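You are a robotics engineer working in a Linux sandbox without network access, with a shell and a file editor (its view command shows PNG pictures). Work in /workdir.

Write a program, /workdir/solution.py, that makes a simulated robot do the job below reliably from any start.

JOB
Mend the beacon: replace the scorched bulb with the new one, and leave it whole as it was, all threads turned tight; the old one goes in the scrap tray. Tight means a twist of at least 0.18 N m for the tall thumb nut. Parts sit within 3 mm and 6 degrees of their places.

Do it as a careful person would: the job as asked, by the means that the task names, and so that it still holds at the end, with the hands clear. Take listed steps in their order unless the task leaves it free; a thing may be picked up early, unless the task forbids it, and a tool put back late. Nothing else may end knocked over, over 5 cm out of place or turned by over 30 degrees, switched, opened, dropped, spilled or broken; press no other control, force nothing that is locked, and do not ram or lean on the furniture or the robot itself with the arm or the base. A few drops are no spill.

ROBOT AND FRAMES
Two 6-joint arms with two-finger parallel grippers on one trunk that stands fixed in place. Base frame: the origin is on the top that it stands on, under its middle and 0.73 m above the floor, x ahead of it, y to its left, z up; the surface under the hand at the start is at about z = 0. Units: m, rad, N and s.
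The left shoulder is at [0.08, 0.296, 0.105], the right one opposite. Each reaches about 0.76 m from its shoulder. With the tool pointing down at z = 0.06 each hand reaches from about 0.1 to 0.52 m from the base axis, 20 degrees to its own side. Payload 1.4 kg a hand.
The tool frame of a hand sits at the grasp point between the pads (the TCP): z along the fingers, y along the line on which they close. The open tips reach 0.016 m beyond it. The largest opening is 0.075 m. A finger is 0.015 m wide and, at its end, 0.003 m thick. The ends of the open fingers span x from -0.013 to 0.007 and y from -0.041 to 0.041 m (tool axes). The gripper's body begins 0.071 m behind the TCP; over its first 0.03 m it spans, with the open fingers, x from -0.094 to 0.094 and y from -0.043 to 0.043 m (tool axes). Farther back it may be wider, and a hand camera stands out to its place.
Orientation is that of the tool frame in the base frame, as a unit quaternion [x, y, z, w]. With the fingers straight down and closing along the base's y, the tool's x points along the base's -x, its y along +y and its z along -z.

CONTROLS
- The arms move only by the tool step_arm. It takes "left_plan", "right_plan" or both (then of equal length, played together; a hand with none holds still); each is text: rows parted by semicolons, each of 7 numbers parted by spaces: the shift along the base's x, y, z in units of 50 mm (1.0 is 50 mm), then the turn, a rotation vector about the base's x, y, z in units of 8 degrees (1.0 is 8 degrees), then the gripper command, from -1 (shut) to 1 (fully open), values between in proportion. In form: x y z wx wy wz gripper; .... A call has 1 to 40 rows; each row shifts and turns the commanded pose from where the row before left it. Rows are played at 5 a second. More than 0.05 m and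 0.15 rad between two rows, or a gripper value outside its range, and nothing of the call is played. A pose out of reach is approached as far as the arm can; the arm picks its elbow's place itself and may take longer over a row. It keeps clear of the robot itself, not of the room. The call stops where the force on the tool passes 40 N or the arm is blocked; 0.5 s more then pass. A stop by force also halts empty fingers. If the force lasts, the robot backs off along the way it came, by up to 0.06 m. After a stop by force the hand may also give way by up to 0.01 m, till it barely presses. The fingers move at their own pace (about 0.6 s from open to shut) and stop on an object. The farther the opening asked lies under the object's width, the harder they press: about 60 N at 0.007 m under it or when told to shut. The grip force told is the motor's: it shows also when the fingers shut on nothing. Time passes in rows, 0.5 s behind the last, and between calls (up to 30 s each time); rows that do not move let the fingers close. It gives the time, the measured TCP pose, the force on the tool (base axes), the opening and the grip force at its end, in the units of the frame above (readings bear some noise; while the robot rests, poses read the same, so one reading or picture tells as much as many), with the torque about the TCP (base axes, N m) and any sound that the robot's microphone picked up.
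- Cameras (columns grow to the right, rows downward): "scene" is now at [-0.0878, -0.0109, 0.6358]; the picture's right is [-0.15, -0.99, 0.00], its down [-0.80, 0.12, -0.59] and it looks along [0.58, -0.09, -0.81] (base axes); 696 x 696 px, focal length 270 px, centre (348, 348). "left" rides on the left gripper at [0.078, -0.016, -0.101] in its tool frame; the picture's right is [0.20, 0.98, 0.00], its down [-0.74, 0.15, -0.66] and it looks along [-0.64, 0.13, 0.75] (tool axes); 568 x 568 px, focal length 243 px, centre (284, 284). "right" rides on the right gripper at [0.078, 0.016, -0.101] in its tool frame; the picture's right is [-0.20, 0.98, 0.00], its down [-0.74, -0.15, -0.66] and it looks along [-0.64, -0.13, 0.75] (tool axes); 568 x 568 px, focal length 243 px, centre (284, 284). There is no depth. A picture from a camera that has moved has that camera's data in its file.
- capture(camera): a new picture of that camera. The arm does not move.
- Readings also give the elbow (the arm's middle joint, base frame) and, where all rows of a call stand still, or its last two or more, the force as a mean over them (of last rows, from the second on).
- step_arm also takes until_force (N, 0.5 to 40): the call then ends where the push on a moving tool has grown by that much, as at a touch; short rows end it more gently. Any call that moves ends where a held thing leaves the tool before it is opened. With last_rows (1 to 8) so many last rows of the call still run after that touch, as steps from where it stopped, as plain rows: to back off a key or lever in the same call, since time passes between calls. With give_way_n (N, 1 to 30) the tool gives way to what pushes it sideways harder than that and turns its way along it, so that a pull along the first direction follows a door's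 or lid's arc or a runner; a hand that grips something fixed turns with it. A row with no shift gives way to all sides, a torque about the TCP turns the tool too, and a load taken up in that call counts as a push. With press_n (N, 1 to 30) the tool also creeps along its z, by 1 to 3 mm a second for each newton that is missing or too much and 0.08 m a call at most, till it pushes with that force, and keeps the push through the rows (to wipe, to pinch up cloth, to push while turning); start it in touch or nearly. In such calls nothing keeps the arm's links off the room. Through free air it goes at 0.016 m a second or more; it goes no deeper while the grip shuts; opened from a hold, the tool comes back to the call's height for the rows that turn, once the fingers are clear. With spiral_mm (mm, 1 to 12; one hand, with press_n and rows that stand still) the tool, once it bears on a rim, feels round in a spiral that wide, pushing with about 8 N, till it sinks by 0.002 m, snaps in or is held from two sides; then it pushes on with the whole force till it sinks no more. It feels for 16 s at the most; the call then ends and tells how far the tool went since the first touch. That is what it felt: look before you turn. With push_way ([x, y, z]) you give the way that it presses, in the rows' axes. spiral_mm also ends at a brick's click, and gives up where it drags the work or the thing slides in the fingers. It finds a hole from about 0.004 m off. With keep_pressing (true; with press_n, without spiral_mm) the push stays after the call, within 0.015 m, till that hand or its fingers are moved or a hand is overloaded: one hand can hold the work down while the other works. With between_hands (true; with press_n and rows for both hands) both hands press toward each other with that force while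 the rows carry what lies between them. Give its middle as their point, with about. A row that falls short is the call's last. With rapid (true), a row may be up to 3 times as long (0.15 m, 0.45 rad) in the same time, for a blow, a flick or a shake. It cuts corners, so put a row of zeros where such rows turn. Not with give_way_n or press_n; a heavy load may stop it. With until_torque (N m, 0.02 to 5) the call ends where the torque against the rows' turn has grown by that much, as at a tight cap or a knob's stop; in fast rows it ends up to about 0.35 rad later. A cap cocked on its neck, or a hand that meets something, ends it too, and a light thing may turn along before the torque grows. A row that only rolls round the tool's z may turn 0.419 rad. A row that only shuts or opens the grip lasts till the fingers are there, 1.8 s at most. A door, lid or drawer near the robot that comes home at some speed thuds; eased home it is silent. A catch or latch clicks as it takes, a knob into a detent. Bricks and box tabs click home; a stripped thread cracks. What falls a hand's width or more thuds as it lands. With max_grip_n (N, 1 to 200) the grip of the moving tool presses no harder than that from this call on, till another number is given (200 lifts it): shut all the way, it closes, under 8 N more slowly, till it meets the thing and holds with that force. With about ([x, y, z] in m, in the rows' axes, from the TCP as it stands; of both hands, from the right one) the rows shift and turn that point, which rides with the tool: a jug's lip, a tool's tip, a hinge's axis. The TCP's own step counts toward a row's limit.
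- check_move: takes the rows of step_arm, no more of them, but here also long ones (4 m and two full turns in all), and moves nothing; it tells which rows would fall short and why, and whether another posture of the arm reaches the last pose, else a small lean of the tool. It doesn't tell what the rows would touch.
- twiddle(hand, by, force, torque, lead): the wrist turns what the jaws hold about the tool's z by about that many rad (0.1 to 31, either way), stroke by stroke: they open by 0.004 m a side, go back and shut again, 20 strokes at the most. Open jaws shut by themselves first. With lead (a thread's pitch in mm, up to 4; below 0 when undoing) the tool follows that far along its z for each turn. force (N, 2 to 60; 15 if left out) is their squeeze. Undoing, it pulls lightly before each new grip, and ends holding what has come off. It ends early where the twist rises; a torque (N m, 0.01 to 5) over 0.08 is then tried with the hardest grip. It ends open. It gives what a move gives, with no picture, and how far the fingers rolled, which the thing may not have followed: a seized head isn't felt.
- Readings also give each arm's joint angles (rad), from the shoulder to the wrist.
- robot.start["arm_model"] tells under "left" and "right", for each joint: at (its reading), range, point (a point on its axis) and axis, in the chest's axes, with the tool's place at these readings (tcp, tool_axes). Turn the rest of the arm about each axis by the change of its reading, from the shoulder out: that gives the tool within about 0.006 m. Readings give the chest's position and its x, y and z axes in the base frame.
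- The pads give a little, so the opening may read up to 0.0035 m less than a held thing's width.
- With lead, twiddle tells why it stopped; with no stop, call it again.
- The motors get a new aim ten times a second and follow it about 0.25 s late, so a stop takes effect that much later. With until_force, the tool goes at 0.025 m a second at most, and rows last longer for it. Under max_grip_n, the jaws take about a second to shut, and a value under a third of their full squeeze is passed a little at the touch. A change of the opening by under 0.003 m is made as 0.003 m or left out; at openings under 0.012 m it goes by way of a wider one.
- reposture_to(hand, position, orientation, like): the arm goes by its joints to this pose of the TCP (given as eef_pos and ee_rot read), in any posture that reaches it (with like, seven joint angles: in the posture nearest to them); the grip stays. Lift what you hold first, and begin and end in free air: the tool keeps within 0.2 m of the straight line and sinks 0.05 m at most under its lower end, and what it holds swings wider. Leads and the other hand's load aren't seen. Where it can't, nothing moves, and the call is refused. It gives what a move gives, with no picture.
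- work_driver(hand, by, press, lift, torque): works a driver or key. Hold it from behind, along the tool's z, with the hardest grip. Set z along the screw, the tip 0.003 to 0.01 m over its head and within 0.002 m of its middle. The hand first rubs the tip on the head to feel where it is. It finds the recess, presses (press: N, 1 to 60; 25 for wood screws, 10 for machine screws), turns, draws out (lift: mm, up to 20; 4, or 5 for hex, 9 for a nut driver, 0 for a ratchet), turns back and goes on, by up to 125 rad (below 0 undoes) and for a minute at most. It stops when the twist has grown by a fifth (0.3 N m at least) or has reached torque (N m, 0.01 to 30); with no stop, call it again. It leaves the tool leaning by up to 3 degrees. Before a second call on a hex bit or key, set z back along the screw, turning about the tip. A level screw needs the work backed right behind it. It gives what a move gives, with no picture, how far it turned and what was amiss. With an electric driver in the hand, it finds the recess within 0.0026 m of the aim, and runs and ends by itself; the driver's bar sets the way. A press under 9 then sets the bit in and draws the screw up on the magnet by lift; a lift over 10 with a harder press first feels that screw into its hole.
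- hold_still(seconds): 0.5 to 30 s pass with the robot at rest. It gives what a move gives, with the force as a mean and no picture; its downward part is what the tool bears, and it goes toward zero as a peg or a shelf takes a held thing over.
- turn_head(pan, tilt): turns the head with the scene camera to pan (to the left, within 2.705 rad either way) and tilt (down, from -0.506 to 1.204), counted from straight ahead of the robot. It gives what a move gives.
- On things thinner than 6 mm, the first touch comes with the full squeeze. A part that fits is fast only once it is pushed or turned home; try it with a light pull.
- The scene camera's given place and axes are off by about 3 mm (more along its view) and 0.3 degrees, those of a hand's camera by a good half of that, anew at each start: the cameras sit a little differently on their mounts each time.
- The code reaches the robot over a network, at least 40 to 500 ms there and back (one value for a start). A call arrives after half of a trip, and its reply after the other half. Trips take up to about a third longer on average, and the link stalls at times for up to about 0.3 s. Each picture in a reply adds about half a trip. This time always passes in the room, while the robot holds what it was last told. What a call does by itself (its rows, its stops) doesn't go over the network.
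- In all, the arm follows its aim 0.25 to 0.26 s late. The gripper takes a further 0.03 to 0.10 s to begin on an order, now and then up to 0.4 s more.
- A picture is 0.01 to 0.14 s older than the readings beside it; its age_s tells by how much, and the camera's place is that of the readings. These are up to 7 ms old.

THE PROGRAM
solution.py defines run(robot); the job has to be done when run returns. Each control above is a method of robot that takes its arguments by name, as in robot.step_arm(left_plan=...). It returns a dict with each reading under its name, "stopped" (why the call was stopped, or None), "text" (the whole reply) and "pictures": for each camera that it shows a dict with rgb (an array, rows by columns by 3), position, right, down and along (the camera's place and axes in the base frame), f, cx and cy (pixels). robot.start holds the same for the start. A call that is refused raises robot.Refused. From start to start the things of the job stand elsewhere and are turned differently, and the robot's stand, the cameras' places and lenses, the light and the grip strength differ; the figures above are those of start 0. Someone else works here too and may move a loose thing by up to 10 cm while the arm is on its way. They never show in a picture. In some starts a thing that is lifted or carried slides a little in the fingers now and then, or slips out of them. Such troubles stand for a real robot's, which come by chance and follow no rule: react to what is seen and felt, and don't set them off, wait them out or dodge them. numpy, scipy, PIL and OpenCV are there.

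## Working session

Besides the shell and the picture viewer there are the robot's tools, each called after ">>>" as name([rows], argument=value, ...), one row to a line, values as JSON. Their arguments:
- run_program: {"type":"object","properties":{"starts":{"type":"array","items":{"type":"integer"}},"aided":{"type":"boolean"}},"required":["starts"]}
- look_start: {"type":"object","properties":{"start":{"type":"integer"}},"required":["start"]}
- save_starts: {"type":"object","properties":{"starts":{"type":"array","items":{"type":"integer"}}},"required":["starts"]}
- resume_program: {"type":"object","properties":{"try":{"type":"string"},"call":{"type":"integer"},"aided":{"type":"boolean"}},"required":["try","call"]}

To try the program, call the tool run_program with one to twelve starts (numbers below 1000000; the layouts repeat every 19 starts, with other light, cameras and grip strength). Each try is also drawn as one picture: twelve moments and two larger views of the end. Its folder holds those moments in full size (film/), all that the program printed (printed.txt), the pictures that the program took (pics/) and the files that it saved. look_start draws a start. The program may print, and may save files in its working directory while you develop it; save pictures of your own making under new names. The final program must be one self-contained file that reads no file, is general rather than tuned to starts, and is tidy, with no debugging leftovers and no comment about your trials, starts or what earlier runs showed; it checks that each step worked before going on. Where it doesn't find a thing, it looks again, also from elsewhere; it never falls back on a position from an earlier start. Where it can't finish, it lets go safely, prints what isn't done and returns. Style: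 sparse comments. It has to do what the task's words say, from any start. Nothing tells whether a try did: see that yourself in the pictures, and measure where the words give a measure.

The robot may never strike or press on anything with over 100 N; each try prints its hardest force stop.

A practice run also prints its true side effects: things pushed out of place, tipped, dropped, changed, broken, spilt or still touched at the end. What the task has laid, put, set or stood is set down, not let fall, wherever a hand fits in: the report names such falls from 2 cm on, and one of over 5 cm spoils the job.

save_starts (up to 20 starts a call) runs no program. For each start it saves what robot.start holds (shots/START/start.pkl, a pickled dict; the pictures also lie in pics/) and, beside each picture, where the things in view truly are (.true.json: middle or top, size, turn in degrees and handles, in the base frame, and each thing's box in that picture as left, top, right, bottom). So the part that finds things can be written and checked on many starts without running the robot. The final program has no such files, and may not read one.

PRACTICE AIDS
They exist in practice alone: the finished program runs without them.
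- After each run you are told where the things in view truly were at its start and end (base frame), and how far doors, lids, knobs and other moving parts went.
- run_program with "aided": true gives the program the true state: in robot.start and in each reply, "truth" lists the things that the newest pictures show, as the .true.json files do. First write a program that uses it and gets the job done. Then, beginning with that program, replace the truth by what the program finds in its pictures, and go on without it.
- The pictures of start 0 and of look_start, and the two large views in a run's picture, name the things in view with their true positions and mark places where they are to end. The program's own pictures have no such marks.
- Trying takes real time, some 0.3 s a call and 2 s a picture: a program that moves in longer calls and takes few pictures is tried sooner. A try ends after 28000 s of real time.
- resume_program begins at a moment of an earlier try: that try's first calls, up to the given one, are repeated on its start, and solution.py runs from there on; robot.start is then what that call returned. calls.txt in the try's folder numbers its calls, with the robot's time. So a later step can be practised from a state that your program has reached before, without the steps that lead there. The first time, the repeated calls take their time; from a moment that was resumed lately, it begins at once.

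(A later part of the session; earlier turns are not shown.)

```bash
cd /workdir; cat src/c_vision.py src/g_eyes.py
```

```text
# ---------------------------------------------------------------- outlines in pictures

class View:
    """A picture, the camera's pose, and what of the robot's own hand blocks the sight."""

    def __init__(self, picture, name):
        self.rgb, self.f, self.name = picture['rgb'], picture['f'], name
        self.c = np.array([picture['cx'], picture['cy']]) - 0.5
        self.given = pose(picture['position'], square(np.array([picture[k] for k in ('right', 'down', 'along')]).T))
        self.T, self.own = self.given, []
        self.last_row = self.rgb.shape[0] - 5 if name == 'scene' else 372
        self.blind = np.zeros(self.rgb.shape[:2], np.uint8)
        self.blind[self.last_row:] = 1
        rgb = self.rgb.astype(np.float32)
        tone = np.log(cv2.GaussianBlur(rgb, (0, 0), 1.0) + 12)
        self.F = np.dstack([cv2.GaussianBlur(rgb.mean(2), (0, 0), 0.7),
                            tone[..., 0] - tone[..., 2], tone[..., 0] - tone[..., 1]])
        self._slopes = {}

    def shut_out(self, solids):
        self.own = solids
        for s in solids:
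            cover(self.blind, self.flatten(s.V), 3)

    def flatten(self, Pc):
        return self.c + self.f * Pc[..., :2] / np.maximum(Pc[..., 2:], 1e-3)

    def pixel(self, P):
        return self.flatten(carry(inv(self.T), P))

    def ground(self, uv, z=0.0):
        uv = np.asarray(uv, float)
        d = np.concatenate([(uv - self.c) / self.f, np.ones(uv.shape[:-1] + (1,))], -1) @ self.T[:3, :3].T
        return self.T[:3, 3] + d * (z - self.T[2, 3]) / np.minimum(d[..., 2:], -1e-3)

    def inside(self, uv):
        return (uv > 4).all(-1) & (uv[..., 0] < self.rgb.shape[1] - 5) & (uv[..., 1] < self.last_row)

    def read(self, uv):
        at = [uv[..., 1], uv[..., 0]]
        return np.stack([map_coordinates(self.F[..., k], at, order=1, mode='nearest') for k in range(3)], -1)

    def slopes(self, blur):
        if blur not in self._slopes:
            G = cv2.GaussianBlur(self.F, (0, 0), blur)
            g = np.stack([cv2.Sobel(G, -1, 1, 0), cv2.Sobel(G, -1, 0, 1)], -1) * (0.5 + blur) / 4
            g[..., 0, :] /= G[..., :1] + 25
            g[self.blind > 0] = 0
            self._slopes[blur] = g
        return self._slopes[blur]


def cover(mask, uv, border):
    hull = cv2.convexHull(np.clip(uv, -3000, 3000).round().astype(np.int32))
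    cv2.fillConvexPoly(mask, hull, 1)
    cv2.polylines(mask, [hull], True, 1, 2 * border + 1)


KINDS = ('dark', 'warm', 'red', 'light', 'any')
SEEN = 0.4


def strength(kind, g):
    """How well a step g (inside minus outside: lightness, warmth, redness) suits an outline of that kind."""
    light, warm, red = g[..., 0], g[..., 1], g[..., 2]
    return np.choose(kind, [-light, 0.7 * np.abs(light) + 2.5 * warm, 0.6 * red, light, norm(g, axis=-1)])


def outline(view, shape, T, others=(), step=2.5, hide=True):
    """Visible outline of a shape: points in its own frame, outward normals in the picture, kinds, pieces."""
    M = inv(view.T) @ T
    found = []
    for i, s in enumerate(shape):
        Pc = carry(M, s.V)
        if s.kind is None or Pc[:, 2].min() < 0.005:
            continue
        uv = view.flatten(Pc)
        a = cv2.convexHull(uv.astype(np.float32), returnPoints=False).ravel()
        b = np.roll(a, -1)
        side = norm(uv[b] - uv[a], axis=1) + 1e-9
        ends = np.r_[0, np.cumsum(side)]
        at = np.arange(step / 2, min(ends[-1], 4000), step)
        k = np.searchsorted(ends, at) - 1
        a, b, t = a[k], b[k], (at - ends[k]) / side[k]
        t = (t * Pc[a, 2] / (t * Pc[a, 2] + (1 - t) * Pc[b, 2]))[:, None]
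        n = (uv[b] - uv[a])[:, ::-1] * (1, -1) / side[k, None]
        n *= np.sign(((uv[a] - uv.mean(0)) * n).sum(1))[:, None]
        found.append((s.V[a] * (1 - t) + s.V[b] * t, n, np.full(len(k), KINDS.index(s.kind)), np.full(len(k), i)))
    if not found:
        return np.zeros((0, 3)), np.zeros((0, 2)), np.zeros(0, int), np.zeros(0, int)
    P, n, kind, piece = (np.concatenate(x) for x in zip(*found))
    Pc = carry(M, P)
    ok = carry(T, P)[:, 2] > -0.003
    screens = [(s, T) for s in shape] + [(s, np.eye(4)) for s in others]
    if hide:
        ok &= view.inside(view.flatten(Pc))
        screens += [(s, view.T) for s in view.own]
    pixel = np.c_[n, np.zeros(len(n))] * Pc[:, 2:] / view.f @ M[:3, :3]
    rays = carry(T, np.vstack([P, P + 2.2 * pixel, P - 2.2 * pixel]))
    slack = np.repeat([3e-4, 2e-3, 2e-3], len(P))
    for i, (s, S) in enumerate(screens):
        back = inv(S)
        ok &= ~s.hides(carry(back, view.T[:3, 3]), carry(back, rays), slack).reshape(3, -1).any(0) | (piece == i)
    return P[ok], n[ok], kind[ok], piece[ok]


def nearest_edges(view, uv, n, kind, reach):
    s = np.arange(-reach - 1.5, reach + 1.51, 0.5)
    F = view.read(uv[:, None] + s[None, :, None] * n[:, None])
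    g = F[:, :-4] - F[:, 4:]
    g[..., 0] /= F[..., 0].mean(1, keepdims=True) + 25
    s, score = s[2:-2], strength(kind[:, None], g)
    peak = (score[:, 1:-1] >= score[:, :-2]) & (score[:, 1:-1] >= score[:, 2:])
    k = np.argmax(np.clip(score[:, 1:-1], 0, None) * np.exp(-0.75 * (s[1:-1] / reach) ** 2) * peak, 1) + 1
    i = np.arange(len(k))
    a, b, c = score[i, k - 1], score[i, k], score[i, k + 1]
    d = s[k] + 0.5 * np.clip(0.5 * (a - c) / np.minimum(a - 2 * b + c, -1e-9), -1, 1)
    return d, np.clip((b - 0.03) / 0.1, 0, 1) * peak[i, k - 1]


class Fit:
    """Pose of a shape that lays its outline on the edges in some views, given a prior (mean T0, covariance S)."""

    def __init__(self, views, shape, T0, S, others=(), start=None, reaches=(4, 3, 2, 2)):
        self.T, self.views = T0 if start is None else start, views
        prior = inv(S)
        for reach in reaches:
            self.marks = []
            for v in views:
                P, n, kind, piece = outline(v, shape, self.T, others)
                uv = v.pixel(carry(self.T, P))
                d, w = nearest_edges(v, uv, n, kind, reach)
                self.marks.append([P, n, uv + d[:, None] * n, w, d, piece])
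            for _ in range(5):
                self.info, pull = np.zeros((6, 6)), np.zeros(6)
                for v, m in zip(views, self.marks):
                    P, n, target, w = m[:4]
                    M = inv(v.T) @ self.T
                    Pc = carry(M, P)
                    m[4] = r = ((target - v.flatten(Pc)) * n).sum(1)
                    g = v.f / Pc[:, 2:] * np.c_[n, -(n * Pc[:, :2]).sum(1) / Pc[:, 2]] @ M[:3, :3]
                    J, W = np.c_[g, np.cross(P, g)], 2 * w / (1 + (r / (0.3 * reach)) ** 2) ** 2
                    self.info += J.T @ (J * W[:, None])
                    pull += J.T @ (W * r)
                off = log6(inv(T0) @ self.T)
                self.T = self.T @ exp6(np.linalg.solve(self.info + prior, pull - prior @ off))
        self.off = log6(inv(T0) @ self.T)
        self.cov = inv(self.info + prior)
        self.good = np.concatenate([(m[3] > 0.2) & (np.abs(m[4]) < 0.9) for m in self.marks])
        self.count = int(self.good.sum())
        self.share = self.count / max(len(self.good), 12)
        self.merit = sum((m[3] * np.exp(-m[4] ** 2) - 0.2).sum() for m in self.marks)


def scores(view, P, n, kind, blur, cap=0.1):
    """Mean edge support of outline points P (hypotheses by points by 3, world) with picture normals n."""
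    uv = view.pixel(P)
    seen = view.inside(uv)
    ij = np.clip(np.round(uv).astype(int), 0, view.rgb.shape[0] - 1)
    g = -(view.slopes(blur)[ij[..., 1], ij[..., 0]] * n[..., None, :]).sum(-1)
    s = strength(kind, g)
    return (s / (np.abs(s) + cap) * seen).sum(-1) / max(len(kind), 1)


def swing(view, shape, T, span, others=()):
    """Best start for a fit among small swings of the camera, up to span pixels."""
    P, n, kind, _ = outline(view, shape, T, others, step=5, hide=False)
    Pc = carry(inv(view.T) @ T, P)
    line = np.arange(-span, span + 0.1, 2) / view.f
    turns = spin(np.transpose(grid(line, line, np.radians([-5, -2.5, 0, 2.5, 5]) if span > 12 else [0])))
    s = np.concatenate([scores(view, carry(view.T, Pc @ R.swapaxes(1, 2)), n, kind, 1.3)
                        for R in np.array_split(turns, 1 + len(turns) // 500)])
    return view.T @ pose(R=turns[s.argmax()]) @ inv(view.T) @ T


def hunt(view, shape, guesses, span, others=(), blur=1.0, plane=np.eye(3)[:2]):
    """Slide each guessed pose in a plane, up to span either way: (edge support, pose), the best first."""
    step = max(1.1 * blur * norm(guesses[0][:3, 3] - view.T[:3, 3]) / view.f, span / 40)
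    line = np.arange(-int(span / step), int(span / step) + 1) * step
    shifts = np.transpose(grid(line, line)) @ plane
    found = []
    for T in guesses:
        P, n, kind, _ = outline(view, shape, T, others, step=2, hide=False)
        k = slice(0, None, 1 + len(P) // 120)
        s = scores(view, carry(T, P[k]) + shifts[:, None], n[k], kind[k], blur)
        found.append((s.max(), shifted(T, shifts[s.argmax()])))
    return sorted(found, key=lambda f: -f[0])


def peaks(measure, size, count, least):
    """Pixels where a picture-sized measure, blurred by size, is highest."""
    soft = cv2.GaussianBlur(measure.astype(np.float32), (0, 0), size)
    rows, columns = np.nonzero((soft >= cv2.dilate(soft, np.ones((2 * int(2 * size) + 1,) * 2))) & (soft > least))
    return np.c_[columns, rows][np.argsort(-soft[rows, columns])[:count]]


def spread(*sigmas):
    return np.diag(np.square(sigmas))


# ---------------------------------------------------------------- finding things

class Eyes:
    """Finds the things in the pictures and keeps the room up to date."""

    def __init__(self, room):
        self.room, self.rig, self.cal = room, room.rig, room.cal

    def beacon_shape(self, but=None):
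        return BASE + [s for p in self.room.parts if p.place == 'seat' and p is not but
                       for s in moved(p.shape, inv(self.cal.beacon()) @ p.pose, p.untouched)]

    def loose_solids(self, but=None):
        room = self.room
        solids = [s for p in room.parts if p is not but and p.place not in ('seat', 'lost') for s in moved(p.shape, p.pose)]
        return solids + (moved(LEAFLET, room.leaflet) if room.leaflet is not None else [])

    def screens(self, part):
        """What may hide the part; its own seat does not count."""
        near = part.place in ('seat', 'perch', 'hand')
        shape = self.beacon_shape(part)
        return self.loose_solids(part) + moved(shape[len(BASE):] if near else shape, self.cal.beacon())

    def look(self, name, busy=None, learn_mount=False):
        """A picture, placed by the beacon where that shows; busy is a part whose place is in doubt."""
        room, view = self.room, self.rig.look(name)
        self.latest = view
        if learn_mount:
            self.cal.see_fingers(view, self.rig.width(name))
        for p in room.parts:
            if p.place == 'hand':
                p.pose = self.rig.tool(p.hand) @ inv(p.grip)
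        others = self.loose_solids() + (moved(busy.shape, busy.pose) if busy and busy.place == 'seat' else [])
        before = self.cal.beacon()
        view.placed = self.cal.see_beacon(view, self.beacon_shape(busy), others).ok
        for p in room.parts:
            if p.place in ('seat', 'perch'):
                p.pose = self.cal.beacon() @ inv(before) @ p.pose
        if view.placed and name != 'scene':
            self.rig.nudge[name] = gap(self.cal.tool(name, view.q), view.T @ inv(self.cal.mount(name)))
        return view

    def robot_mask(self, view):
        mask = view.blind.copy()
        for hand in HANDS:
            T, _, points = self.rig.chain[hand].forward(self.rig.q(hand))
            balls = [(p, 0.06) for p in link_dots(points)] + [(p, 0.03) for p in carry(T, hand_dots(hand, FULL)[::3, :3])]
            for p, r in balls if hand != view.name else []:
                depth = carry(inv(view.T), p)[2]
                if depth > r:
                    cv2.circle(mask, tuple(view.pixel(p).astype(int).tolist()), int(view.f * r / depth), 1, -1)
        return mask

    def in_reach(self, P):
        return (P[..., 0] > 0.02) & (np.min([norm(P[..., :2] - c.foot, axis=-1) for c in self.rig.chain.values()], 0) < 0.56)

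    def on_table(self, view, shape, T, shift=0.004, turn=0.05, others=()):
        return Fit([view], shape, T, spread(shift, shift, 0.001, 0.004, 0.004, turn), others)

    def find_beacon(self, view):
        parts = self.room.parts[:-1]
        rough = BASE[:1] + [s for p in parts[:2] + parts[3:4] for s in moved(p.shape[:1], p.seat)]
        found = [(0, None)]
        for uv in peaks(view.F[..., 2] - np.median(view.F[..., 2]), 3, 16, 0.2):
            p = view.ground(uv, 0.06)
            if self.in_reach(p):
                yaws = heading(p) + np.linspace(-np.pi, 0, 24, endpoint=False)
                found += hunt(view, rough, [flat(*p[:2], yaw) for yaw in yaws], 0.015, blur=1.3)[:1]
        support, T = max(found, key=lambda f: f[0])
        if support < 0.3:
            return False
        self.cal.x[:3] = *T[:2, 3], heading(T[:, 0])
        for p in parts:
            p.pose = self.room.seat(p)
        placed = self.cal.see_beacon(view, self.beacon_shape()).ok
        for p in parts:
            p.pose = self.room.seat(p)
        return placed

    def find_tray(self, view):
        yellow = view.F[..., 1] - view.F[..., 2]
        found = [(0, None)]
        for uv in peaks(np.clip(yellow - np.median(yellow), 0, 0.8), 8, 4, 0.3):
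            p = view.ground(uv, 0.015)
            if self.in_reach(p):
                found += hunt(view, TRAY, [flat(*p[:2], yaw) for yaw in np.arange(24) * np.pi / 24], 0.03)[:1]
        support, T = max(found, key=lambda f: f[0])
        if support > 0.55:
            T = self.on_table(view, TRAY, T).T
            self.room.tray = flat(*T[:2, 3], heading(T[:, 0]))
        return support > 0.55

    def refind_tray(self, view):
        others = self.loose_solids() + moved(self.beacon_shape(), self.cal.beacon())
        turned = self.room.tray @ about('z', np.linspace(-0.2, 0.2, 7))
        fit = self.on_table(view, TRAY, hunt(view, TRAY, turned, 0.02, others, 1.5)[0][1], others=others)
        if fit.share > 0.6:
            self.room.tray = flat(*fit.T[:2, 3], heading(fit.T[:, 0]))
        return fit.share > 0.6

    def find_leaflet(self, view):
        view.blind = self.robot_mask(view)
        guesses = [self.cal.beacon() @ flat(0, 0.2, yaw) for yaw in np.radians(np.arange(-33, 34, 3))]
        support, T = hunt(view, LEAFLET, guesses, 0.24, blur=2.0)[0]
        if support > 0.25:
            T = self.on_table(view, LEAFLET, T, 0.006, 0.03).T
            self.room.leaflet = flat(*T[:2, 3], heading(T[:, 0]))
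        return support > 0.25

    def floor(self, p):
        room = self.room
        if BASE_BULK[0].at(self.cal.beacon()).distance(np.r_[p[:2], 0.01]) < 0:
            return 0.028
        return TRAY_FLOOR if room.tray is not None and TRAY_BULK[0].at(room.tray).distance(np.r_[p[:2], 0.002]) < 0 else 0.0

    def classify(self, part):
        """Name the place of a part from its pose."""
        off = inv(self.room.seat(part)) @ part.pose
        if norm(off[:2, 3]) < 0.012 and off[2, 3] > -0.008 and lean(off) < 0.6:
            part.place = 'perch'
        else:
            part.place = 'tray' if self.floor(part.centre()) == TRAY_FLOOR else 'table'

    def sightings(self, part, view):
        """Likely poses of a part, from the patches of a view that nothing known accounts for."""
        room = self.room
        scale = view.f / min(norm(view.ground(view.c * (1, 0.7)) - view.T[:3, 3]), 0.8)
        table = cv2.medianBlur(np.ascontiguousarray(view.rgb), min(2 * int(0.055 * scale) + 1, 151)) + 12.0
        odd = np.log((cv2.GaussianBlur(view.rgb.astype(np.float32), (0, 0), 1.0) + 12) / table)
        odd = np.dstack([odd.mean(2), odd[..., 0] - odd[..., 2], odd[..., 0] - odd[..., 1]])
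        odd = np.clip(strength(KINDS.index(part.shape[0].kind.replace('warm', 'light')), odd), 0, 0.4)
        mask = self.robot_mask(view)
        for lump in room.furniture() + [b.at(p.pose) for p in room.lying_about(part) for b in p.bulk]:
            Pc = carry(inv(view.T), lump.dots())
            if (Pc[:, 2] > 0.02).sum() > 3:
                cover(mask, view.flatten(Pc[Pc[:, 2] > 0.02]), 3)
        ground = view.ground(np.dstack(np.meshgrid(*map(np.arange, mask.shape[::-1]))), 0.01)
        mask |= ~self.in_reach(ground) | (np.min([b.distance(ground) for b in room.bounds], 0) < 0)
        odd, found = odd * (mask == 0), []
        for uv in peaks(odd, 0.006 * scale, 6, 0.03):
            rests = part.rests(view.ground(uv, 0.012)[:2], np.pi / 8)
            support, T = hunt(view, part.shape, rests, 0.006 + 0.6 * part.radius)[0]
            patch = np.zeros_like(mask)
            cover(patch, view.pixel(carry(T, part.shape[0].V)), 0)
            found.append((support * min(1, odd[patch > 0].sum() / (0.12 * patch.sum() + 1)), T))
        return sorted(found, key=lambda f: -f[0])

    def lying_doubt(self, part, T, shift, tilt):
        S = doubt(T, pose(part.centre(T)), np.diag([shift, shift, 0.0008 + 0.02 * tilt, tilt, tilt, 0.08]))
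        return self.unturned(part, S)

    @staticmethod
    def unturned(part, S):
        if part.turned:
            S[5], S[:, 5], S[5, 5] = 0, 0, 1e-8
        return S

    def recognise(self, part, view, guesses, span):
        """The best fit among guessed poses that may be off by span."""
        others = self.screens(part)
        fits = [Fit([view], part.shape, T, self.lying_doubt(part, T, 0.002, 0.03), others, reaches=(3, 2, 2))
                for _, T in hunt(view, part.shape, guesses, span, others)[:4]]
        return max(fits, key=lambda f: f.merit)

    def refind(self, part, view):
        """Measure a part that ought to be where it was left; False if it is not about there."""
        T = part.pose
        near = Fit([view], part.shape, T, self.lying_doubt(part, T, 0.0015, 0.01), self.screens(part))
        floor = self.floor(part.centre())
        wide = self.recognise(part, view, [T] + list(part.rests(part.centre()[:2], floor=floor)), 0.03)
        fit = wide if wide.merit > 1.25 * max(near.merit, 0) + 4 else near
        self.last = near, wide, fit
        if fit.share < SEEN:
            return False
        part.pose = fit.T
        return True

    def in_hand(self, part, view):
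        """Measure how the part sits between the fingers; returns how far it has slid."""
        tool = view.T @ inv(self.cal.mount(view.name))
        T, others = tool @ inv(part.grip), self.screens(part)
        pinch = pose(carry(T, part.pinched(part.grip)[0]), tool[:3, :3])

        def fitted(T, k):
            S = doubt(T, pinch, np.diag([0.0008 * k, 0.0004, 0.0008 * k, 0.008, 0.02 * k, 0.015]))
            return Fit([view], part.shape, T, self.unturned(part, S), others, reaches=(3, 2, 2))

        near = fitted(T, 1)
        swung = [pinch @ about('y', a) @ inv(pinch) @ T for a in np.radians(np.arange(-40, 41, 4))]
        wide = max((fitted(G, 2) for _, G in hunt(view, part.shape, swung, 0.014, others, plane=tool[:3, ::2].T[:2])[:3]),
                   key=lambda f: f.merit)
        fit = wide if wide.merit > 1.2 * max(near.merit, 0) + 4 else near
        self.last = near, wide, fit
        if fit.share > SEEN:
            part.grip, part.pose = inv(fit.T) @ tool, fit.T
        d = gap(T, part.pose)
        return norm(d[:3]) + 0.02 * norm(d[3:]) if fit.share > SEEN else 0.0

    def seated(self, part, view, height=0.0):
        """Measure a part that ought to sit on its seat: its pose relative to that, or None if it does not show."""
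        T = raised(self.room.seat(part) @ about('z', heading((inv(self.room.seat(part)) @ part.pose)[:, 0])), height)
        S = self.unturned(part, spread(0.0007, 0.0007, 0.002, 0.02, 0.02, 0.015))
        fits = [Fit([view], part.shape, raised(T, dz), S, self.screens(part), reaches=(3, 2, 2))
                for dz in np.arange(0, part.mouth + 0.003 - height, 0.0025)]
        fit = max(fits, key=lambda f: f.merit * (1.15 if f is fits[0] else 1))
        self.last = fits[0], fit, fit
        return inv(T) @ fit.T if fit.share > SEEN else None
```

```bash
cd /workdir; cat src/d_arm.py src/e_rig.py
```

```text
# ---------------------------------------------------------------- the arms

class Chain:
    """Kinematics of one arm from the robot's own model."""

    def __init__(self, start, hand):
        m, used = start['arm_model'][hand], [0, 1, 3, 4, 5, 6]
        chest = pose(start['chest position'], square(np.array(start['chest axes']).T))
        self.at, self.range = np.array(m['at'])[used], np.array(m['range'])[used]
        self.points = carry(chest, np.array(m['point'])[used])
        self.axes = np.array([unit(a) for a in np.array(m['axis'])[used]]) @ chest[:3, :3].T
        self.tool = chest @ pose(m['tcp'], square(np.array(m['tool_axes']).T))
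        self.foot = self.points[0, :2]
        self.ahead = heading(self.tool[:2, 3] - self.foot)
        self.cross = [np.cross(np.eye(3), axis) for axis in self.axes]

    def forward(self, q):
        """Tool pose, Jacobian and a point on each joint's axis; q may hold many postures."""
        R, t = np.eye(3), np.zeros(3)
        axes, points = np.zeros(q.shape + (3,)), np.zeros(q.shape + (3,))
        for i, K in enumerate(self.cross):
            axes[..., i, :], points[..., i, :] = R @ self.axes[i], R @ self.points[i] + t
            a = (q[..., i] - self.at[i])[..., None, None]
            R = R @ (np.eye(3) + np.sin(a) * K + (1 - np.cos(a)) * (K @ K))
            t = points[..., i, :] - R @ self.points[i]
        T = pose(t, R) @ self.tool
        J = np.concatenate([np.cross(axes, T[..., None, :3, 3] - points), axes], -1)
        return T, J.swapaxes(-1, -2), points

    def solve(self, T, near=None):
        """Joint angles for tool poses T; NaN where there are none."""
        shape, T = T.shape[:-2] + (6,), T.reshape(-1, 4, 4)
        q = np.zeros((len(T), 6)) + ((0, 0.2, 1.7, 1.0, 1.57, 0) if near is None else near)
        if near is None:
            out = heading(T[:, :2, 3] - 0.15 * T[:, :2, 2] - self.foot)
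            q[:, 0] = self.at[0] + wrap(out - self.ahead) * self.axes[0, 2]
            q[:, 5] = wrap(heading(np.cross(T[:, :3, 1], UP)) - out) * np.sign(self.axes[5, 2])
        k = np.arange(len(T))
        for _ in range(20):
            now, J, _ = self.forward(q[k])
            e = gap(now, T[k])
            off = np.abs(e).max(1) > 2e-5
            k, J, e = k[off], J[off], e[off]
            if not len(k):
                break
            d = np.linalg.solve(J.swapaxes(1, 2) @ J + 1e-5 * np.eye(6), J.swapaxes(1, 2) @ e[..., None])[..., 0]
            q[k] += d / np.maximum(1, 2 * np.abs(d).max(1, keepdims=True))
        q[k] = np.nan
        return q.reshape(shape)

    def margin(self, q):
        return np.nan_to_num(np.minimum(q - self.range[:, 0], self.range[:, 1] - q).min(-1), nan=-1)

    def load(self, q):
        """Rough gravity torques on the joints."""
        T, J, points = self.forward(q)
        p = np.moveaxis(points, -2, 0)
        masses = [((p[1] + p[2]) / 2, 12, 2), ((p[2] + p[3]) / 2, 9, 3), (p[4], 4, 4),
                  ((p[5] + T[..., :3, 3]) / 2, 8, 6)]
        moments = sum(np.cross(at[..., None, :] - points, -weight * UP) * (np.arange(6) < joints)[:, None]
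                      for at, weight, joints in masses)
        return (moments * J[..., 3:, :].swapaxes(-1, -2)).sum(-1)


MOUNT = {'left': pose((0.0775, -0.0159, -0.1007), spin(np.radians([-34.33, -27.95, 74.72]))),
         'right': pose((0.0774, 0.0162, -0.10145), spin(np.radians([-29.47, -36.25, 96.83])))}
PLAY = np.radians([0.1, 0.1, 0.1, 0.15, 0.15, 0.2])


class Calibration:
    """Kalman filter over the beacon's place, each arm's joint offsets and sag, and the cameras' mounts."""
    FIRST = {'left': 3, 'right': 19, 'scene': 35}

    def __init__(self, start):
        self.chain = {h: Chain(start, h) for h in HANDS}
        arm = np.r_[np.radians([1.0, 1.0, 1.0, 2.0, 2.5, 3.5]), 0.001, 0.001, 0.004, 0.004, [0.0012] * 3, [0.002] * 3]
        self.P = np.diag(np.r_[0.02, 0.02, 0.15, arm, arm, [0.003] * 3, [0.005] * 3] ** 2)
        self.x = np.zeros(len(self.P))

    def beacon(self, x=None):
        return flat(*(self.x if x is None else x)[:3])

    def bend(self, hand, q, x=None):
        a = (self.x if x is None else x)[self.FIRST[hand]:]
        return a[:6] + np.r_[0, a[6:10], 0] * self.chain[hand].load(q)

    def mount(self, hand, x=None):
        a = (self.x if x is None else x)[self.FIRST[hand]:]
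        return MOUNT[hand] @ exp6(a[10:16])

    def tool(self, hand, q, x=None):
        return self.chain[hand].forward(q + self.bend(hand, q, x))[0]

    def joints(self, hand, T, near=None):
        """Joint readings at which the tool truly is at T."""
        q = self.chain[hand].solve(T, None if near is None else near + self.bend(hand, near))
        return q - self.bend(hand, q - self.x[self.FIRST[hand]:][:6])

    def camera(self, view, x=None):
        x = self.x if x is None else x
        if view.name == 'scene':
            return view.given @ exp6(x[self.FIRST['scene']:])
        return self.tool(view.name, view.q, x) @ self.mount(view.name, x)

    def expect(self, seen):
        """Jacobian of the pose seen(x), as a small move in its own frame, with respect to the state."""
        back = inv(seen(self.x))
        return np.array([log6(back @ seen(self.x + d)) / 1e-5 for d in 1e-5 * np.eye(len(self.x))]).T

    def learn(self, G, S, fit):
        PG = self.P @ G.T
        self.x = self.x + PG @ np.linalg.solve(S, fit.off)
        self.P = self.P - PG @ fit.info @ inv(np.eye(6) + S @ fit.info) @ PG.T
        self.P = (self.P + self.P.T) / 2

    def see_fingers(self, view, width):
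        own, view.own = view.own, []
        G = self.expect(lambda x: inv(self.mount(view.name, x)))
        S = G @ self.P @ G.T + spread(1e-4, 1e-4, 1e-4, 5e-4, 5e-4, 5e-4)
        fit = Fit([view], fingers(width), view.T @ inv(self.mount(view.name)), S, reaches=(7, 5, 3, 2, 2))
        view.own = own
        if fit.count > 90:
            self.learn(G, S, fit)
        return fit

    def see_beacon(self, view, shape, others=()):
        """Fit the beacon in a view; a good fit teaches the filter and sets the view's pose."""
        B, before = self.beacon(), view.T
        view.T = self.camera(view)
        G = self.expect(lambda x: inv(self.camera(view, x)) @ self.beacon(x))
        S = G @ self.P @ G.T + spread(2e-4, 2e-4, 2e-4, 1e-3, 1e-3, 1e-3)
        if view.name != 'scene':
            T, J, _ = self.chain[view.name].forward(view.q)
            S = S + doubt(B, pose(T[:3, 3]), J * PLAY)
        pixels = np.sqrt(np.trace(S[:3, :3])) * view.f / norm(view.T[:3, 3] - B[:3, 3])
        fit = Fit([view], shape, B, S, others, swing(view, shape, B, min(44, 2 * int(1.5 * pixels + 4))), (6, 5, 4, 3, 2, 2))
        if fit.share < 0.7:
            fit = max(fit, Fit([view], shape, B, S, others), Fit([view], shape, B, S, others, reaches=(10, 8, 6, 4, 3, 2, 2)),
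                      key=lambda f: f.merit)
        fit.ok = fit.count > 45 and fit.share > 0.5 and fit.off @ np.linalg.solve(S, fit.off) < 80
        if fit.ok:
            seen = inv(view.T) @ fit.T
            self.learn(G, S, fit)
            before = self.beacon() @ inv(seen)
        view.T = before
        return fit


ROW_UNITS = np.r_[[0.05] * 3, [np.radians(8)] * 3]
STIFFNESS = np.array([80.0, 80.0, 80.0, 10.0, 10.0, 10.0])
SHAKE = np.radians([0.5, 0.7, 0.8, -0.7, 0.5, 0.6])
FADE = np.repeat(np.linspace(1, 0, 7) * (-1) ** np.arange(7), 2)


class Rig:
    """The robot, moved and read in true poses. A row is (commanded joints, opening)."""

    def __init__(self, robot):
        self.robot, self.now, self.heard = robot, dict(robot.start), ''
        self.cal = Calibration(robot.start)
        self.chain = self.cal.chain
        self.aim = {h: self.q(h) for h in HANDS}
        self.opening = {h: FULL for h in HANDS}
        self.lead = {h: np.zeros(6) for h in HANDS}
        self.nudge = {h: np.zeros(6) for h in HANDS}

    def call(self, name, **args):
        reply = getattr(self.robot, name)(**args)
        self.now.update(reply)
        self.heard += ' '.join(line for line in reply['text'].split('\n') if line.startswith('heard'))
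        return reply

    def reading(self, hand):
        return pose(self.now[hand + '_eef_pos'], Rotation.from_quat(self.now[hand + '_ee_rot']).as_matrix())

    def q(self, hand):
        told = np.array(self.now[hand + '_joint angles'])[[0, 1, 3, 4, 5, 6]]
        q = self.chain[hand].solve(self.reading(hand), told)
        return q if np.abs(q - told).max() < 0.03 else told

    def tool(self, hand, q=None):
        return shifted(self.cal.tool(hand, self.q(hand) if q is None else q), self.nudge[hand])

    def joints(self, hand, T):
        q = self.cal.joints(hand, shifted(T, -self.nudge[hand]), self.aim[hand])
        if self.chain[hand].margin(q).min() < 0:
            raise Setback('the %s hand cannot reach that far' % hand)
        return q

    def width(self, hand):
        return self.now[hand + '_gripper_width']

    def twist(self, hand):
        return self.now[hand + '_ft_torque'][2]

    def look(self, name):
        view = View(self.call('capture', camera=name)['pictures'][name], name)
        if name == 'scene':
            view.T = self.cal.camera(view)
        else:
            view.q, view.T = self.q(name), self.tool(name) @ self.cal.mount(name)
            view.shut_out(moved(fingers(self.width(name)), inv(self.cal.mount(name))))
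        return view

    def script(self, hand, rows):
        T = self.chain[hand].forward(np.array([self.aim[hand]] + [q for q, _ in rows]))[0]
        numbers = np.c_[gap(T[:-1], T[1:]) / ROW_UNITS, np.clip([2 * w / FULL - 1 for _, w in rows], -1, 1)]
        return {hand + '_plan': ';'.join(' '.join('%.4f' % v for v in row) for row in numbers)}

    def play(self, hand, rows, may_stop=False, **options):
        for i in range(0, len(rows), 40):
            batch = rows[i:i + 40]
            reply = self.call('step_arm', **self.script(hand, batch), **options)
            self.aim[hand], self.opening[hand] = batch[-1]
            if reply['stopped']:
                self.aim[hand] = self.q(hand)
                if may_stop:
                    return True
                raise Setback('the %s hand was stopped: %s' % (hand, reply['stopped']))
        return False

    def allowed(self, hand, qs):
        """Whether the robot would go through these postures without shying from itself."""
        return 'fall short' not in self.call('check_move', **self.script(hand, [(q, self.opening[hand]) for q in qs]))['text']

    def anchor(self, hand):
        """Make the robot's command the pose that it reads now, so that the rows start from a known place."""
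        T, q = self.reading(hand), self.q(hand)
        try:
            self.call('reposture_to', hand=hand, position=T[:3, 3].tolist(),
                      orientation=Rotation.from_matrix(T[:3, :3]).as_quat().tolist(),
                      like=list(self.now[hand + '_joint angles']))
        except self.robot.Refused:
            return
        self.aim[hand], self.lead[hand] = q, np.zeros(6)

    def rows(self, hand, qs, pace=0.03, swing=0.135, start=None, opening=None):
        """Cut a way through joint readings into rows."""
        chain, way = self.chain[hand], []
        q0 = self.aim[hand] if start is None else start
        for q1 in np.array(qs) + self.lead[hand]:
            T = chain.forward(np.linspace(q0, q1, 9))[0]
            d = 8 * gap(T[:-1], T[1:])
            n = 1 + int(max(norm(d[:, :3], axis=1).max() / pace, norm(d[:, 3:], axis=1).max() / swing))
            way += list(np.linspace(q0, q1, n + 1)[1:])
            q0 = q1
        return [(q, self.opening[hand] if opening is None else opening) for q in way]

    def line(self, hand, T):
        start = self.tool(hand, self.aim[hand] - self.lead[hand])
        d = gap(start, T)
        n = 1 + int(max(norm(d[:3]) / 0.02, norm(d[3:]) / 0.13))
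        return self.joints(hand, shifted(start, np.outer(np.arange(1, n + 1) / n, d)))

    def glide(self, hand, T, pace=0.02):
        rows = self.rows(hand, self.line(hand, T), pace)
        self.play(hand, rows + rows[-1:])

    def pushing(self, hand, q, force):
        """The command that makes the soft joints push down at q with that force."""
        return q - self.chain[hand].forward(q)[1][2] * force / STIFFNESS

    def creep(self, hand, T, force=0.0, pace=0.003):
        """Go slowly to T, shaking the joints out of their friction; returns how far above T the tool stays."""
        qs = self.line(hand, T)
        rows = self.rows(hand, list(qs[:-1]) + [self.pushing(hand, qs[-1], force)], pace)
        rows += rows[-1:] * 5
        size = np.minimum(1, np.arange(len(rows))[::-1] / 2)
        self.play(hand, [(q + (-1) ** i * size[i] * SHAKE, w) for i, (q, w) in enumerate(rows)])
        return self.tool(hand)[2, 3] - T[2, 3]

    def settle(self, hand, T, within=0.0005, tries=3):
        """Come to rest exactly at T by a fading shake, leading the joints by what they still lack."""
        for gain in (1, 0.6, 0.6, 0.6)[:tries]:
            qs = self.line(hand, T)
            rows = self.rows(hand, qs, 0.01)
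            self.play(hand, rows + [(rows[-1][0] + a * SHAKE, rows[-1][1]) for a in FADE])
            miss = gap(self.tool(hand), T)
            if norm(miss[:2]) < within and abs(miss[2]) < 2.4 * within and norm(miss[3:]) < 20 * within:
                break
            self.lead[hand] = np.clip(self.lead[hand] + gain * (qs[-1] - self.q(hand)), -0.035, 0.035)

    def jaws(self, hand, opening, force=200):
        self.play(hand, [(self.aim[hand], opening)] * 2, max_grip_n=force)
        return self.width(hand)

    def relax(self, hand):
        self.play(hand, self.rows(hand, [self.q(hand)], 0.005))
```

```bash
cd /workdir; cat src/f_room.py src/h_plan.py; cat devlib.py
```

```text
# ---------------------------------------------------------------- keeping clear

FINGER = [(0.0162, 0.005, -0.0073, 0.0026), (0.002, 0.0054, -0.018, 0.0048), (-0.012, 0.006, -0.029, 0.007),
          (-0.021, 0.006, -0.04, 0.011), (-0.03, 0.006, -0.05, 0.0145), (-0.039, 0.006, -0.06, 0.018),
          (-0.049, 0.006, -0.085, 0.023), (-0.056, 0.006, -0.1, 0.028)]
POLE = [Lump(0.052, 0, 0.042), Lump(0.034, 0, 0.075), Lump(0.026, 0, 0.6).at(about('y', -0.2))]


def hand_dots(hand, opening, load=()):
    """Balls (x, y, z, radius) in the tool frame that stand for the hand and what it holds."""
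    dots = [(near + (far - near) * u, side * (opening / 2 + thick * v), z, 0)
            for z, near, far, thick in FINGER for side in (-1, 1)
            for u, v in ((0, 1), (1, 0.3), (0, 0), (0.5, 0.65))[:2 if z > 0 else 4]]
    dots += [(x, y, z, 0.008) for x in np.linspace(-0.092, 0.003, 5) for y in (-0.038, 0, 0.038) for z in (-0.068, -0.1)]
    dots += [(*carry(MOUNT[hand], (0, 0, -0.009)), 0.022), (0.04, 0, -0.125, 0.018)]
    dots += [(-0.044, 0, z, 0.04) for z in (-0.125, -0.16)]
    return np.array(dots + [(*p, 0.002) for lump in load for p in lump.dots()])


def link_dots(points):
    return np.stack([points[..., a, :] * (1 - t) + points[..., b, :] * t
                     for a, b, ts in ((1, 2, (0.4, 0.7, 1)), (2, 3, (0.25, 0.5, 0.75, 1)), (4, 4, (0,))) for t in ts], -2)


class Room:
    """What stands where, and ways for the arms between it."""

    def __init__(self, rig):
        self.rig, self.cal = rig, rig.cal
        self.parts = make_parts()
        self.tray = self.leaflet = None
        self.bounds, self.walls, self.shunned = [], [], []
        self.home = {h: np.r_[rig.q(h)[0], -0.5, 1.7, 1.45, 1.57, 0] for h in HANDS}

    def fence(self):
        """Keep the work to a strip round the beacon that is no wider than the arms' own places."""
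        B = self.cal.beacon()
        own = np.vstack([carry(inv(B) @ self.cal.tool(h, self.home[h]), hand_dots(h, FULL)[:, :3]) for h in HANDS])
        self.bounds = [Lump(0, -1, 1, 2, 1, y=1.34).at(B)]
        for side in (-1, 1):
            self.bounds += [Lump(0, -1, 1, 1, 2, x=side * (1 + max(0.4, (side * own[:, 0]).max() + 0.045))).at(B),
                            Lump(0, -1, 0.07, 1, 2, x=side * 1.34).at(B)]
            foot = max(side * carry(inv(B), (*chain.foot, 0))[0] for chain in self.rig.chain.values())
            self.walls += [Lump(0, -1, 1, 1, 2, x=side * (1 + max(0.445, foot + 0.135))).at(B)]

    def seat(self, part):
        return self.cal.beacon() @ part.seat

    def furniture(self):
        lumps = [b.at(self.cal.beacon()) for b in BASE_BULK] + POLE
        for T, bulk in ((self.tray, TRAY_BULK), (self.leaflet, LEAFLET_BULK)):
            lumps += [b.at(T) for b in bulk if T is not None]
        for chain in self.rig.chain.values():
            x, y = chain.foot
            lumps += [Lump(0.06, 0, 0.12, x=x, y=y), Lump(0, 0, 0.006, 0.037, 0.102, x, y)]
        return lumps

    def lying_about(self, but=None):
        return [p for p in self.parts if p is not but and p.place not in ('hand', 'lost')]

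    def lumps(self, hand, but=None):
        other = HANDS[hand == 'left']
        T, _, points = self.rig.chain[other].forward(self.home[other])
        idle = np.vstack([link_dots(points), carry(T, [(-0.044, 0, -0.09), (-0.02, 0, -0.02), (0.05, 0, -0.1)])])
        return (self.furniture() + self.bounds + [b.at(p.pose) for p in self.lying_about(but) for b in p.bulk]
                + [Lump(0.065, z - 0.06, z + 0.06, x=x, y=y) for x, y, z in idle])

    def clearance(self, hand, q, dots, lumps):
        """How far the arm keeps from everything, up to 0.05 m, at each of the joint readings q."""
        T, _, points = self.rig.chain[hand].forward(q + self.cal.bend(hand, q))
        P, links, r = carry(T, dots[:, :3]), link_dots(points), dots[:, 3]
        upper = points[:, 2, None] - points[:, 1, None]
        arm = P - points[:, 1, None]
        t = np.clip((arm * upper).sum(-1) / (upper * upper).sum(-1), 0, 1)
        free = np.minimum((norm(arm - t[..., None] * upper, axis=-1) - 0.045 - r).min(1), 0.05)
        free = np.minimum(free, 2.5 * (P[..., 2] - r - 0.001).min(1))
        middle = carry(T, [(-0.01, 0, -0.06)])[:, 0]
        size = (norm(dots[:, :3] - (-0.01, 0, -0.06), axis=1) + r).max()
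        for lump in lumps:
            k = np.flatnonzero((lump.distance(middle) - size < free) & (free > -0.01))
            if len(k):
                free[k] = np.minimum(free[k], (lump.distance(P[k]) - r).min(1))
        for lump in self.walls + [b for b in lumps if b.half[2] > 0.1 and b.half[:2].max() < 0.5]:
            free = np.minimum(free, lump.distance(links).min(1) - 0.045)
        return free

    def cost(self, hand, stages, dots, lumps, least=0.002, wanted=0.02):
        """Awkwardness of each of many moves through the tool poses in stages; infinite where it cannot be made."""
        chain, cost = self.rig.chain[hand], np.zeros(len(stages[0]))
        k, q = np.arange(len(cost)), None
        for T in stages:
            q = self.cal.joints(hand, T[k], q)
            margin = chain.margin(q)
            for h, S in self.shunned:
                if h == hand:
                    d = gap(S, T[k])
                    margin[(norm(d[:, :3], axis=1) < 0.03) & (norm(d[:, 3:], axis=1) < 0.25)] = -1
            ok = margin > 0.05
            k, q, margin = k[ok], q[ok], margin[ok]
            if not len(k):
                break
            free = self.clearance(hand, q, dots, lumps)
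            cost[k] = np.maximum(cost[k], 3 * np.maximum(1 - free / wanted, 0) ** 2 + np.maximum(1 - margin / 0.3, 0) ** 2
                                 + 0.5 * np.maximum(1 - q[:, 2] / 0.9, 0))
            k, q = k[free > least], q[free > least]
            if not len(k):
                break
        return np.where(np.isin(np.arange(len(cost)), k), cost, np.inf)

    def route(self, hand, q0, q1, dots, lumps, wanted=0.022):
        """Postures on a short, clear way from q0 to q1."""
        chain, rng = self.rig.chain[hand], np.random.default_rng(0)
        rear = -np.eye(6)[1]

        def eased(q):
            tucked = np.r_[q[0], self.home[hand][1:5], q[5]]
            return [q + k * rear for k in (0, 0.1, 0.22, 0.4)] + [q + k * (tucked - q) for k in (0.35, 0.7, 1)]

        ways = [[a, b] for a in eased(q0) for b in eased(q1)] + [[q] for q in eased((q0 + q1) / 2)]
        for size in np.linspace(0.1, 0.6, 250):
            ways.append([q0 + t * (q1 - q0) + size * (rear / 2 + rng.normal(size=6) * (0.5, 0.5, 0.5, 0.7, 0.5, 1))
                         for t in (0.15, 0.85)])
        ways = [np.array([q0] + way + [q1]) for way in ways if chain.margin(np.array(way)).min() > 0.03] + [np.array([q0, q1])]
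        lengths = [np.abs(np.diff(way, axis=0) * (1, 1, 1, 0.6, 0.6, 0.4)).max(1) for way in ways]
        ends = self.clearance(hand, np.array([q0, q1]), dots, lumps)
        best = -np.inf, None
        for i in np.argsort([d.sum() for d in lengths]):
            way, stops = ways[i], np.r_[0, np.cumsum(lengths[i] + 1e-9)]
            s = np.linspace(0, stops[-1], 3 + int(stops[-1] / 0.035))
            q = np.array([np.interp(s, stops, joint) for joint in way.T]).T
            need = np.minimum(wanted, np.minimum(ends[0] + 0.04 * s, ends[1] + 0.04 * s[::-1]))
            spare = (self.clearance(hand, q, dots, lumps) - need).min()
            if spare > best[0]:
                best = spare, way[1:][(lengths[i] > 1e-6) | (np.arange(len(way) - 1) == len(way) - 2)]
            if spare > -0.002:
                break
        if best[0] < -0.01:
            raise Setback('no clear way for the %s hand' % hand)
        return best[1]


# ---------------------------------------------------------------- choosing hands, grips and places

RISE = 0.045
TOP_TILTS = np.array([0, 0.12, -0.12, 0.25, -0.25, 0.4])
SIDE_TILTS = np.radians([54, 58, 62, 68, 78, 90, 102, 115, 130, 146, 152, 165, 180, -165, -115, -102, -90, -78, -65])
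STANDING_TILT = np.radians(58)


class Planner:
    """Goals: 'seat', 'tray', and on the table 'stand', 'lie' (ready to be stood up) and 'between' (for both hands)."""

    def __init__(self, room):
        self.room, self.cal, self.chain = room, room.cal, room.rig.chain

    @staticmethod
    def opening(part, grip):
        return min(FULL, part.pinched(grip)[1] + 0.014)

    @staticmethod
    def rise(part, at_seat):
        return max(part.clear + 0.012, 0.026) if at_seat else RISE

    def reach_cost(self, hand, part, tools, opening, rise):
        stages = [raised(tools, dz) for dz in (0, rise / 3, rise)]
        return self.room.cost(hand, stages, hand_dots(hand, opening), self.room.lumps(hand, part))

    def grips(self, part):
        """Tool poses in the part's frame that come from above, with their kinds and costs."""
        down = heading(-part.pose[2, :3])
        if part.upright():
            kind, yaw = grid(np.arange(len(TOP_TILTS)), np.arange(36) * np.pi / 18)
            grips, cost = part.held_at(yaw, part.tilt + TOP_TILTS[kind]), 1.2 * np.abs(TOP_TILTS[kind])
            cost = cost + 0.02 * np.abs(wrap(yaw - part.taken_from))
        else:
            kind, yaw = grid(np.arange(len(SIDE_TILTS)), down + np.arange(24) * np.pi / 12)
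            grips, cost = part.held_at(yaw, SIDE_TILTS[kind]), np.zeros(len(kind))
            if part.width < 0.03 and part.turned:
                tilt, side, skew, aside = grid(np.arange(-0.7, 0.71, 0.14), (-1, 1), (0, -0.17, 0.17), (0.002, 0.006))
                grips = np.vstack([grips, part.held_by_ends(down, tilt, side, skew, aside)])
                kind, cost = np.r_[kind, -np.ones(len(tilt), int)], np.r_[cost, 1.5 + 2 * np.abs(skew) + 80 * aside]
        tools = part.pose @ grips
        ok = (tools[:, 2, 2] < -0.65) & (np.abs(tools[:, 2, 1]) < 0.3)
        cost = cost + 2 * np.abs(tools[:, 2, 1])
        return grips[ok], (kind if part.turned else np.arange(len(kind)))[ok], cost[ok]

    def taking(self, part, goal):
        """The best (hand, grip) with which the part can be both taken and brought to the goal, or None."""
        grips, kinds, costs = self.grips(part)
        options, known, best = [], {}, (np.inf, None)
        for hand in HANDS:
            cost = costs.copy()
            for opening in {self.opening(part, g) for g in grips}:
                k = np.array([self.opening(part, g) == opening for g in grips])
                cost[k] += self.reach_cost(hand, part, part.pose @ grips[k], opening,
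                                           self.rise(part, part.place in ('seat', 'perch')))
            options += [(cost[i], hand, i) for i in np.flatnonzero(np.isfinite(cost))]
        for cost, hand, i in sorted(options):
            if cost > best[0] or (best[1] and len(known) > 7):
                break
            if (hand, kinds[i]) not in known:
                known[hand, kinds[i]] = self.placing(hand, part, part.squeezed(grips[i]), goal)[0]
            if cost + known[hand, kinds[i]] < best[0]:
                best = cost + known[hand, kinds[i]], (hand, grips[i])
        return best[1]

    def placing(self, hand, part, grip, goal):
        """The best (cost, pose of the part) at the goal for this grip."""
        opening = self.opening(part, grip)
        if goal == 'seat':
            yaws = np.arange(0, 2 * np.pi, np.pi / 18 if part.turned else np.pi)
            poses = self.room.seat(part) @ about('z', yaws)
            cost = self.reach_cost(hand, part, poses @ grip, opening, self.rise(part, True)) + 0.05 * np.abs(wrap(yaws))
            if part.threaded:
                cost += self.reach_cost(hand, part, poses @ about('z', -0.8) @ grip, opening, 0.006)
            return cost.min(), poses[cost.argmin()]
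        tilts = np.radians(np.arange(-36, 61, 4))
        wanted = {'lie': [np.pi / 2], 'tray': part.leans[:2], 'rest': part.leans}.get(goal, [0])
        off = np.abs(lean(facing(0, tilts) @ inv(grip))[:, None] - wanted).min(1)
        tilt_cost = 5 * off + 0.3 * np.abs(tilts)
        few = [i for i in np.argsort(tilt_cost) if off[i] < (0.4 if goal == 'lie' else 0.23)][:4]
        spots, spot_cost = self.spots(hand, part, goal)
        others = self.room.lumps(hand, part)
        bulk = np.vstack([b.dots() for b in part.bulk])
        best = np.inf, None
        for first in range(0, len(spots) if few else 0, 10):
            s, t, turn = grid(np.arange(first, min(first + 10, len(spots))), few, np.linspace(-1.8, 1.8, 9))
            R = facing(heading(spots[s] - self.chain[hand].foot) + turn, tilts[t]) @ inv(grip)
            poses = part.laid(pose(R=R[:, :3, :3]), spots[s], TRAY_FLOOR if goal == 'tray' else 0.0)
            cost = spot_cost[s] + tilt_cost[t] + 0.05 * np.abs(turn)
            cost += self.reach_cost(hand, part, poses @ grip, opening, RISE)
            k = np.flatnonzero(np.isfinite(cost))
            if goal != 'tray' and len(k):
                room_left = np.min([b.distance(carry(poses[k], bulk)).min(1) for b in others], 0)
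                cost[k] += np.where(room_left > 0.018, 2 * np.maximum(1 - room_left / 0.05, 0) ** 2, np.inf)
            if goal == 'lie' and len(k):
                tools = poses[k] @ part.held_at(heading(-poses[k, 2, :3]), STANDING_TILT)
                cost[k] += np.min([self.reach_cost(h, part, tools, part.width + 0.014, RISE) for h in HANDS], 0)
            if cost.min() < best[0]:
                best = cost.min(), poses[cost.argmin()]
            if best[1] is not None and (best[0] < 1.5 or first >= 20):
                break
        return best

    def spots(self, hand, part, goal):
        """Free places for a part, the handiest first, with their costs."""
        room = self.room
        if goal == 'tray':
            xy = np.transpose(grid((0, -0.02, 0.02), (0, -0.008, 0.008), 0))
            return carry(room.tray, xy)[:, :2], 15 * norm(xy, axis=1)
        P = np.transpose(grid(np.arange(0.1, 0.5, 0.02), np.arange(-0.44, 0.45, 0.02), 0.005))
        free = np.min([b.distance(P) for b in room.lumps(hand, part)], 0) - min(part.radius, 0.04)
        out = np.array([norm(P[:, :2] - self.chain[h].foot, axis=1) for h in (HANDS if goal == 'between' else [hand])])
        ideal = 0.29 if part.upright() else 0.33
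        cost = (3 * np.maximum(1 - free / 0.06, 0) ** 2 + 1.5 * norm(P[:, :2] - self.cal.beacon()[:2, 3], axis=1)
                + 40 * ((out - ideal) ** 2).max(0))
        k = np.flatnonzero((free > 0.02) & (out.min(0) > 0.17) & (out.max(0) < 0.43))
        chosen = []
        for i in k[np.argsort(cost[k])]:
            if all(norm(P[i] - P[j]) > 0.025 for j in chosen) and len(chosen) < 60:
                chosen.append(i)
        return P[chosen, :2], cost[chosen]

    def sweep(self, nut):
        """The hand, tilt and widest range of headings for turning a nut."""
        best = 0, None
        for hand, tilt in [(h, t) for t in (0, 0.12, 0.25) for h in HANDS]:
            yaws = heading(nut.pose[:2, 3] - self.chain[hand].foot) + np.arange(-2.1, 2.1, 0.04)
            tools = pose(self.room.seat(nut)[:3, 3]) @ nut.held_at(yaws, tilt)
            cost = self.room.cost(hand, [tools, raised(tools, 0.012), raised(tools, 0.03)],
                                  hand_dots(hand, nut.width + 0.012), self.room.lumps(hand, nut), least=0.006, wanted=0.012)
            for run in np.split(np.arange(len(yaws)), np.flatnonzero(np.isinf(cost))):
                run = run[np.isfinite(cost[run])]
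                while len(run) > 66:
                    run = run[1:] if cost[run[0]] > cost[run[-1]] else run[:-1]
                worth = len(run) / (1 + cost[run].mean() + 6 * tilt) if len(run) > 10 else 0
                if worth > best[0]:
                    best = worth, (hand, tilt, yaws[run[0]], yaws[run[-1]])
        return best[1]

    def vantage(self, hand, point, away, turn, tilt, clear=0.02):
        """(cost, tool pose) for a look at a point, as near as may be to the given distance, turn and tilt."""
        d, a, t = grid((0, 0.03, -0.025, 0.06, 0.1), np.arange(-1.8, 1.81, 0.3), (0, 0.15, 0.3, 0.5, 0.7))
        R = facing(heading(point[:2] - self.chain[hand].foot) + a, t)
        tools = shifted(R, point - (away + d)[:, None] * R[:, :3, 2])
        cost = self.room.cost(hand, [tools], hand_dots(hand, FULL), self.room.lumps(hand), clear, 1.3 * clear)
        cost += 15 * np.abs(d) + np.abs(a - turn) + 1.5 * np.abs(t - tilt)
        return cost.min(), tools[cost.argmin()]


import glob,pickle,time,sys,os,json
exec(''.join(open(f).read() for f in sorted(glob.glob('/workdir/src/[a-y]_*.py'))))
from dbg import *
np.set_printoptions(precision=2,suppress=True,linewidth=190)
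U=np.array([1e3,1e3,1e3,57.3,57.3,57.3])
def shot(n):
    st=pickle.load(open(f'/workdir/shots/{n}/start.pkl','rb'));T={}
    for t in json.load(open(f'/workdir/shots/{n}/pics/000_scene.true.json'))['things']: T.setdefault(t['name'],[]).append(t)
    return st,T
_h=open('/workdir/hook.py').read()
exec(_h[_h.index('def thaw'):_h.index('def store')]);exec(_h[_h.index('class NS_'):_h.index('def run(')])
def case(path):
    job,a=load(path)
    for p,f in zip(job.room.parts,make_parts()):
        for k,v in f.__dict__.items():
            if k not in ('place','pose','untouched','hand','grip','taken_from','twist') or k not in p.__dict__: setattr(p,k,v)
    return job,a
def fs(f): return '(%d %.2f %.0f)'%(f.count,f.share,f.merit)
```

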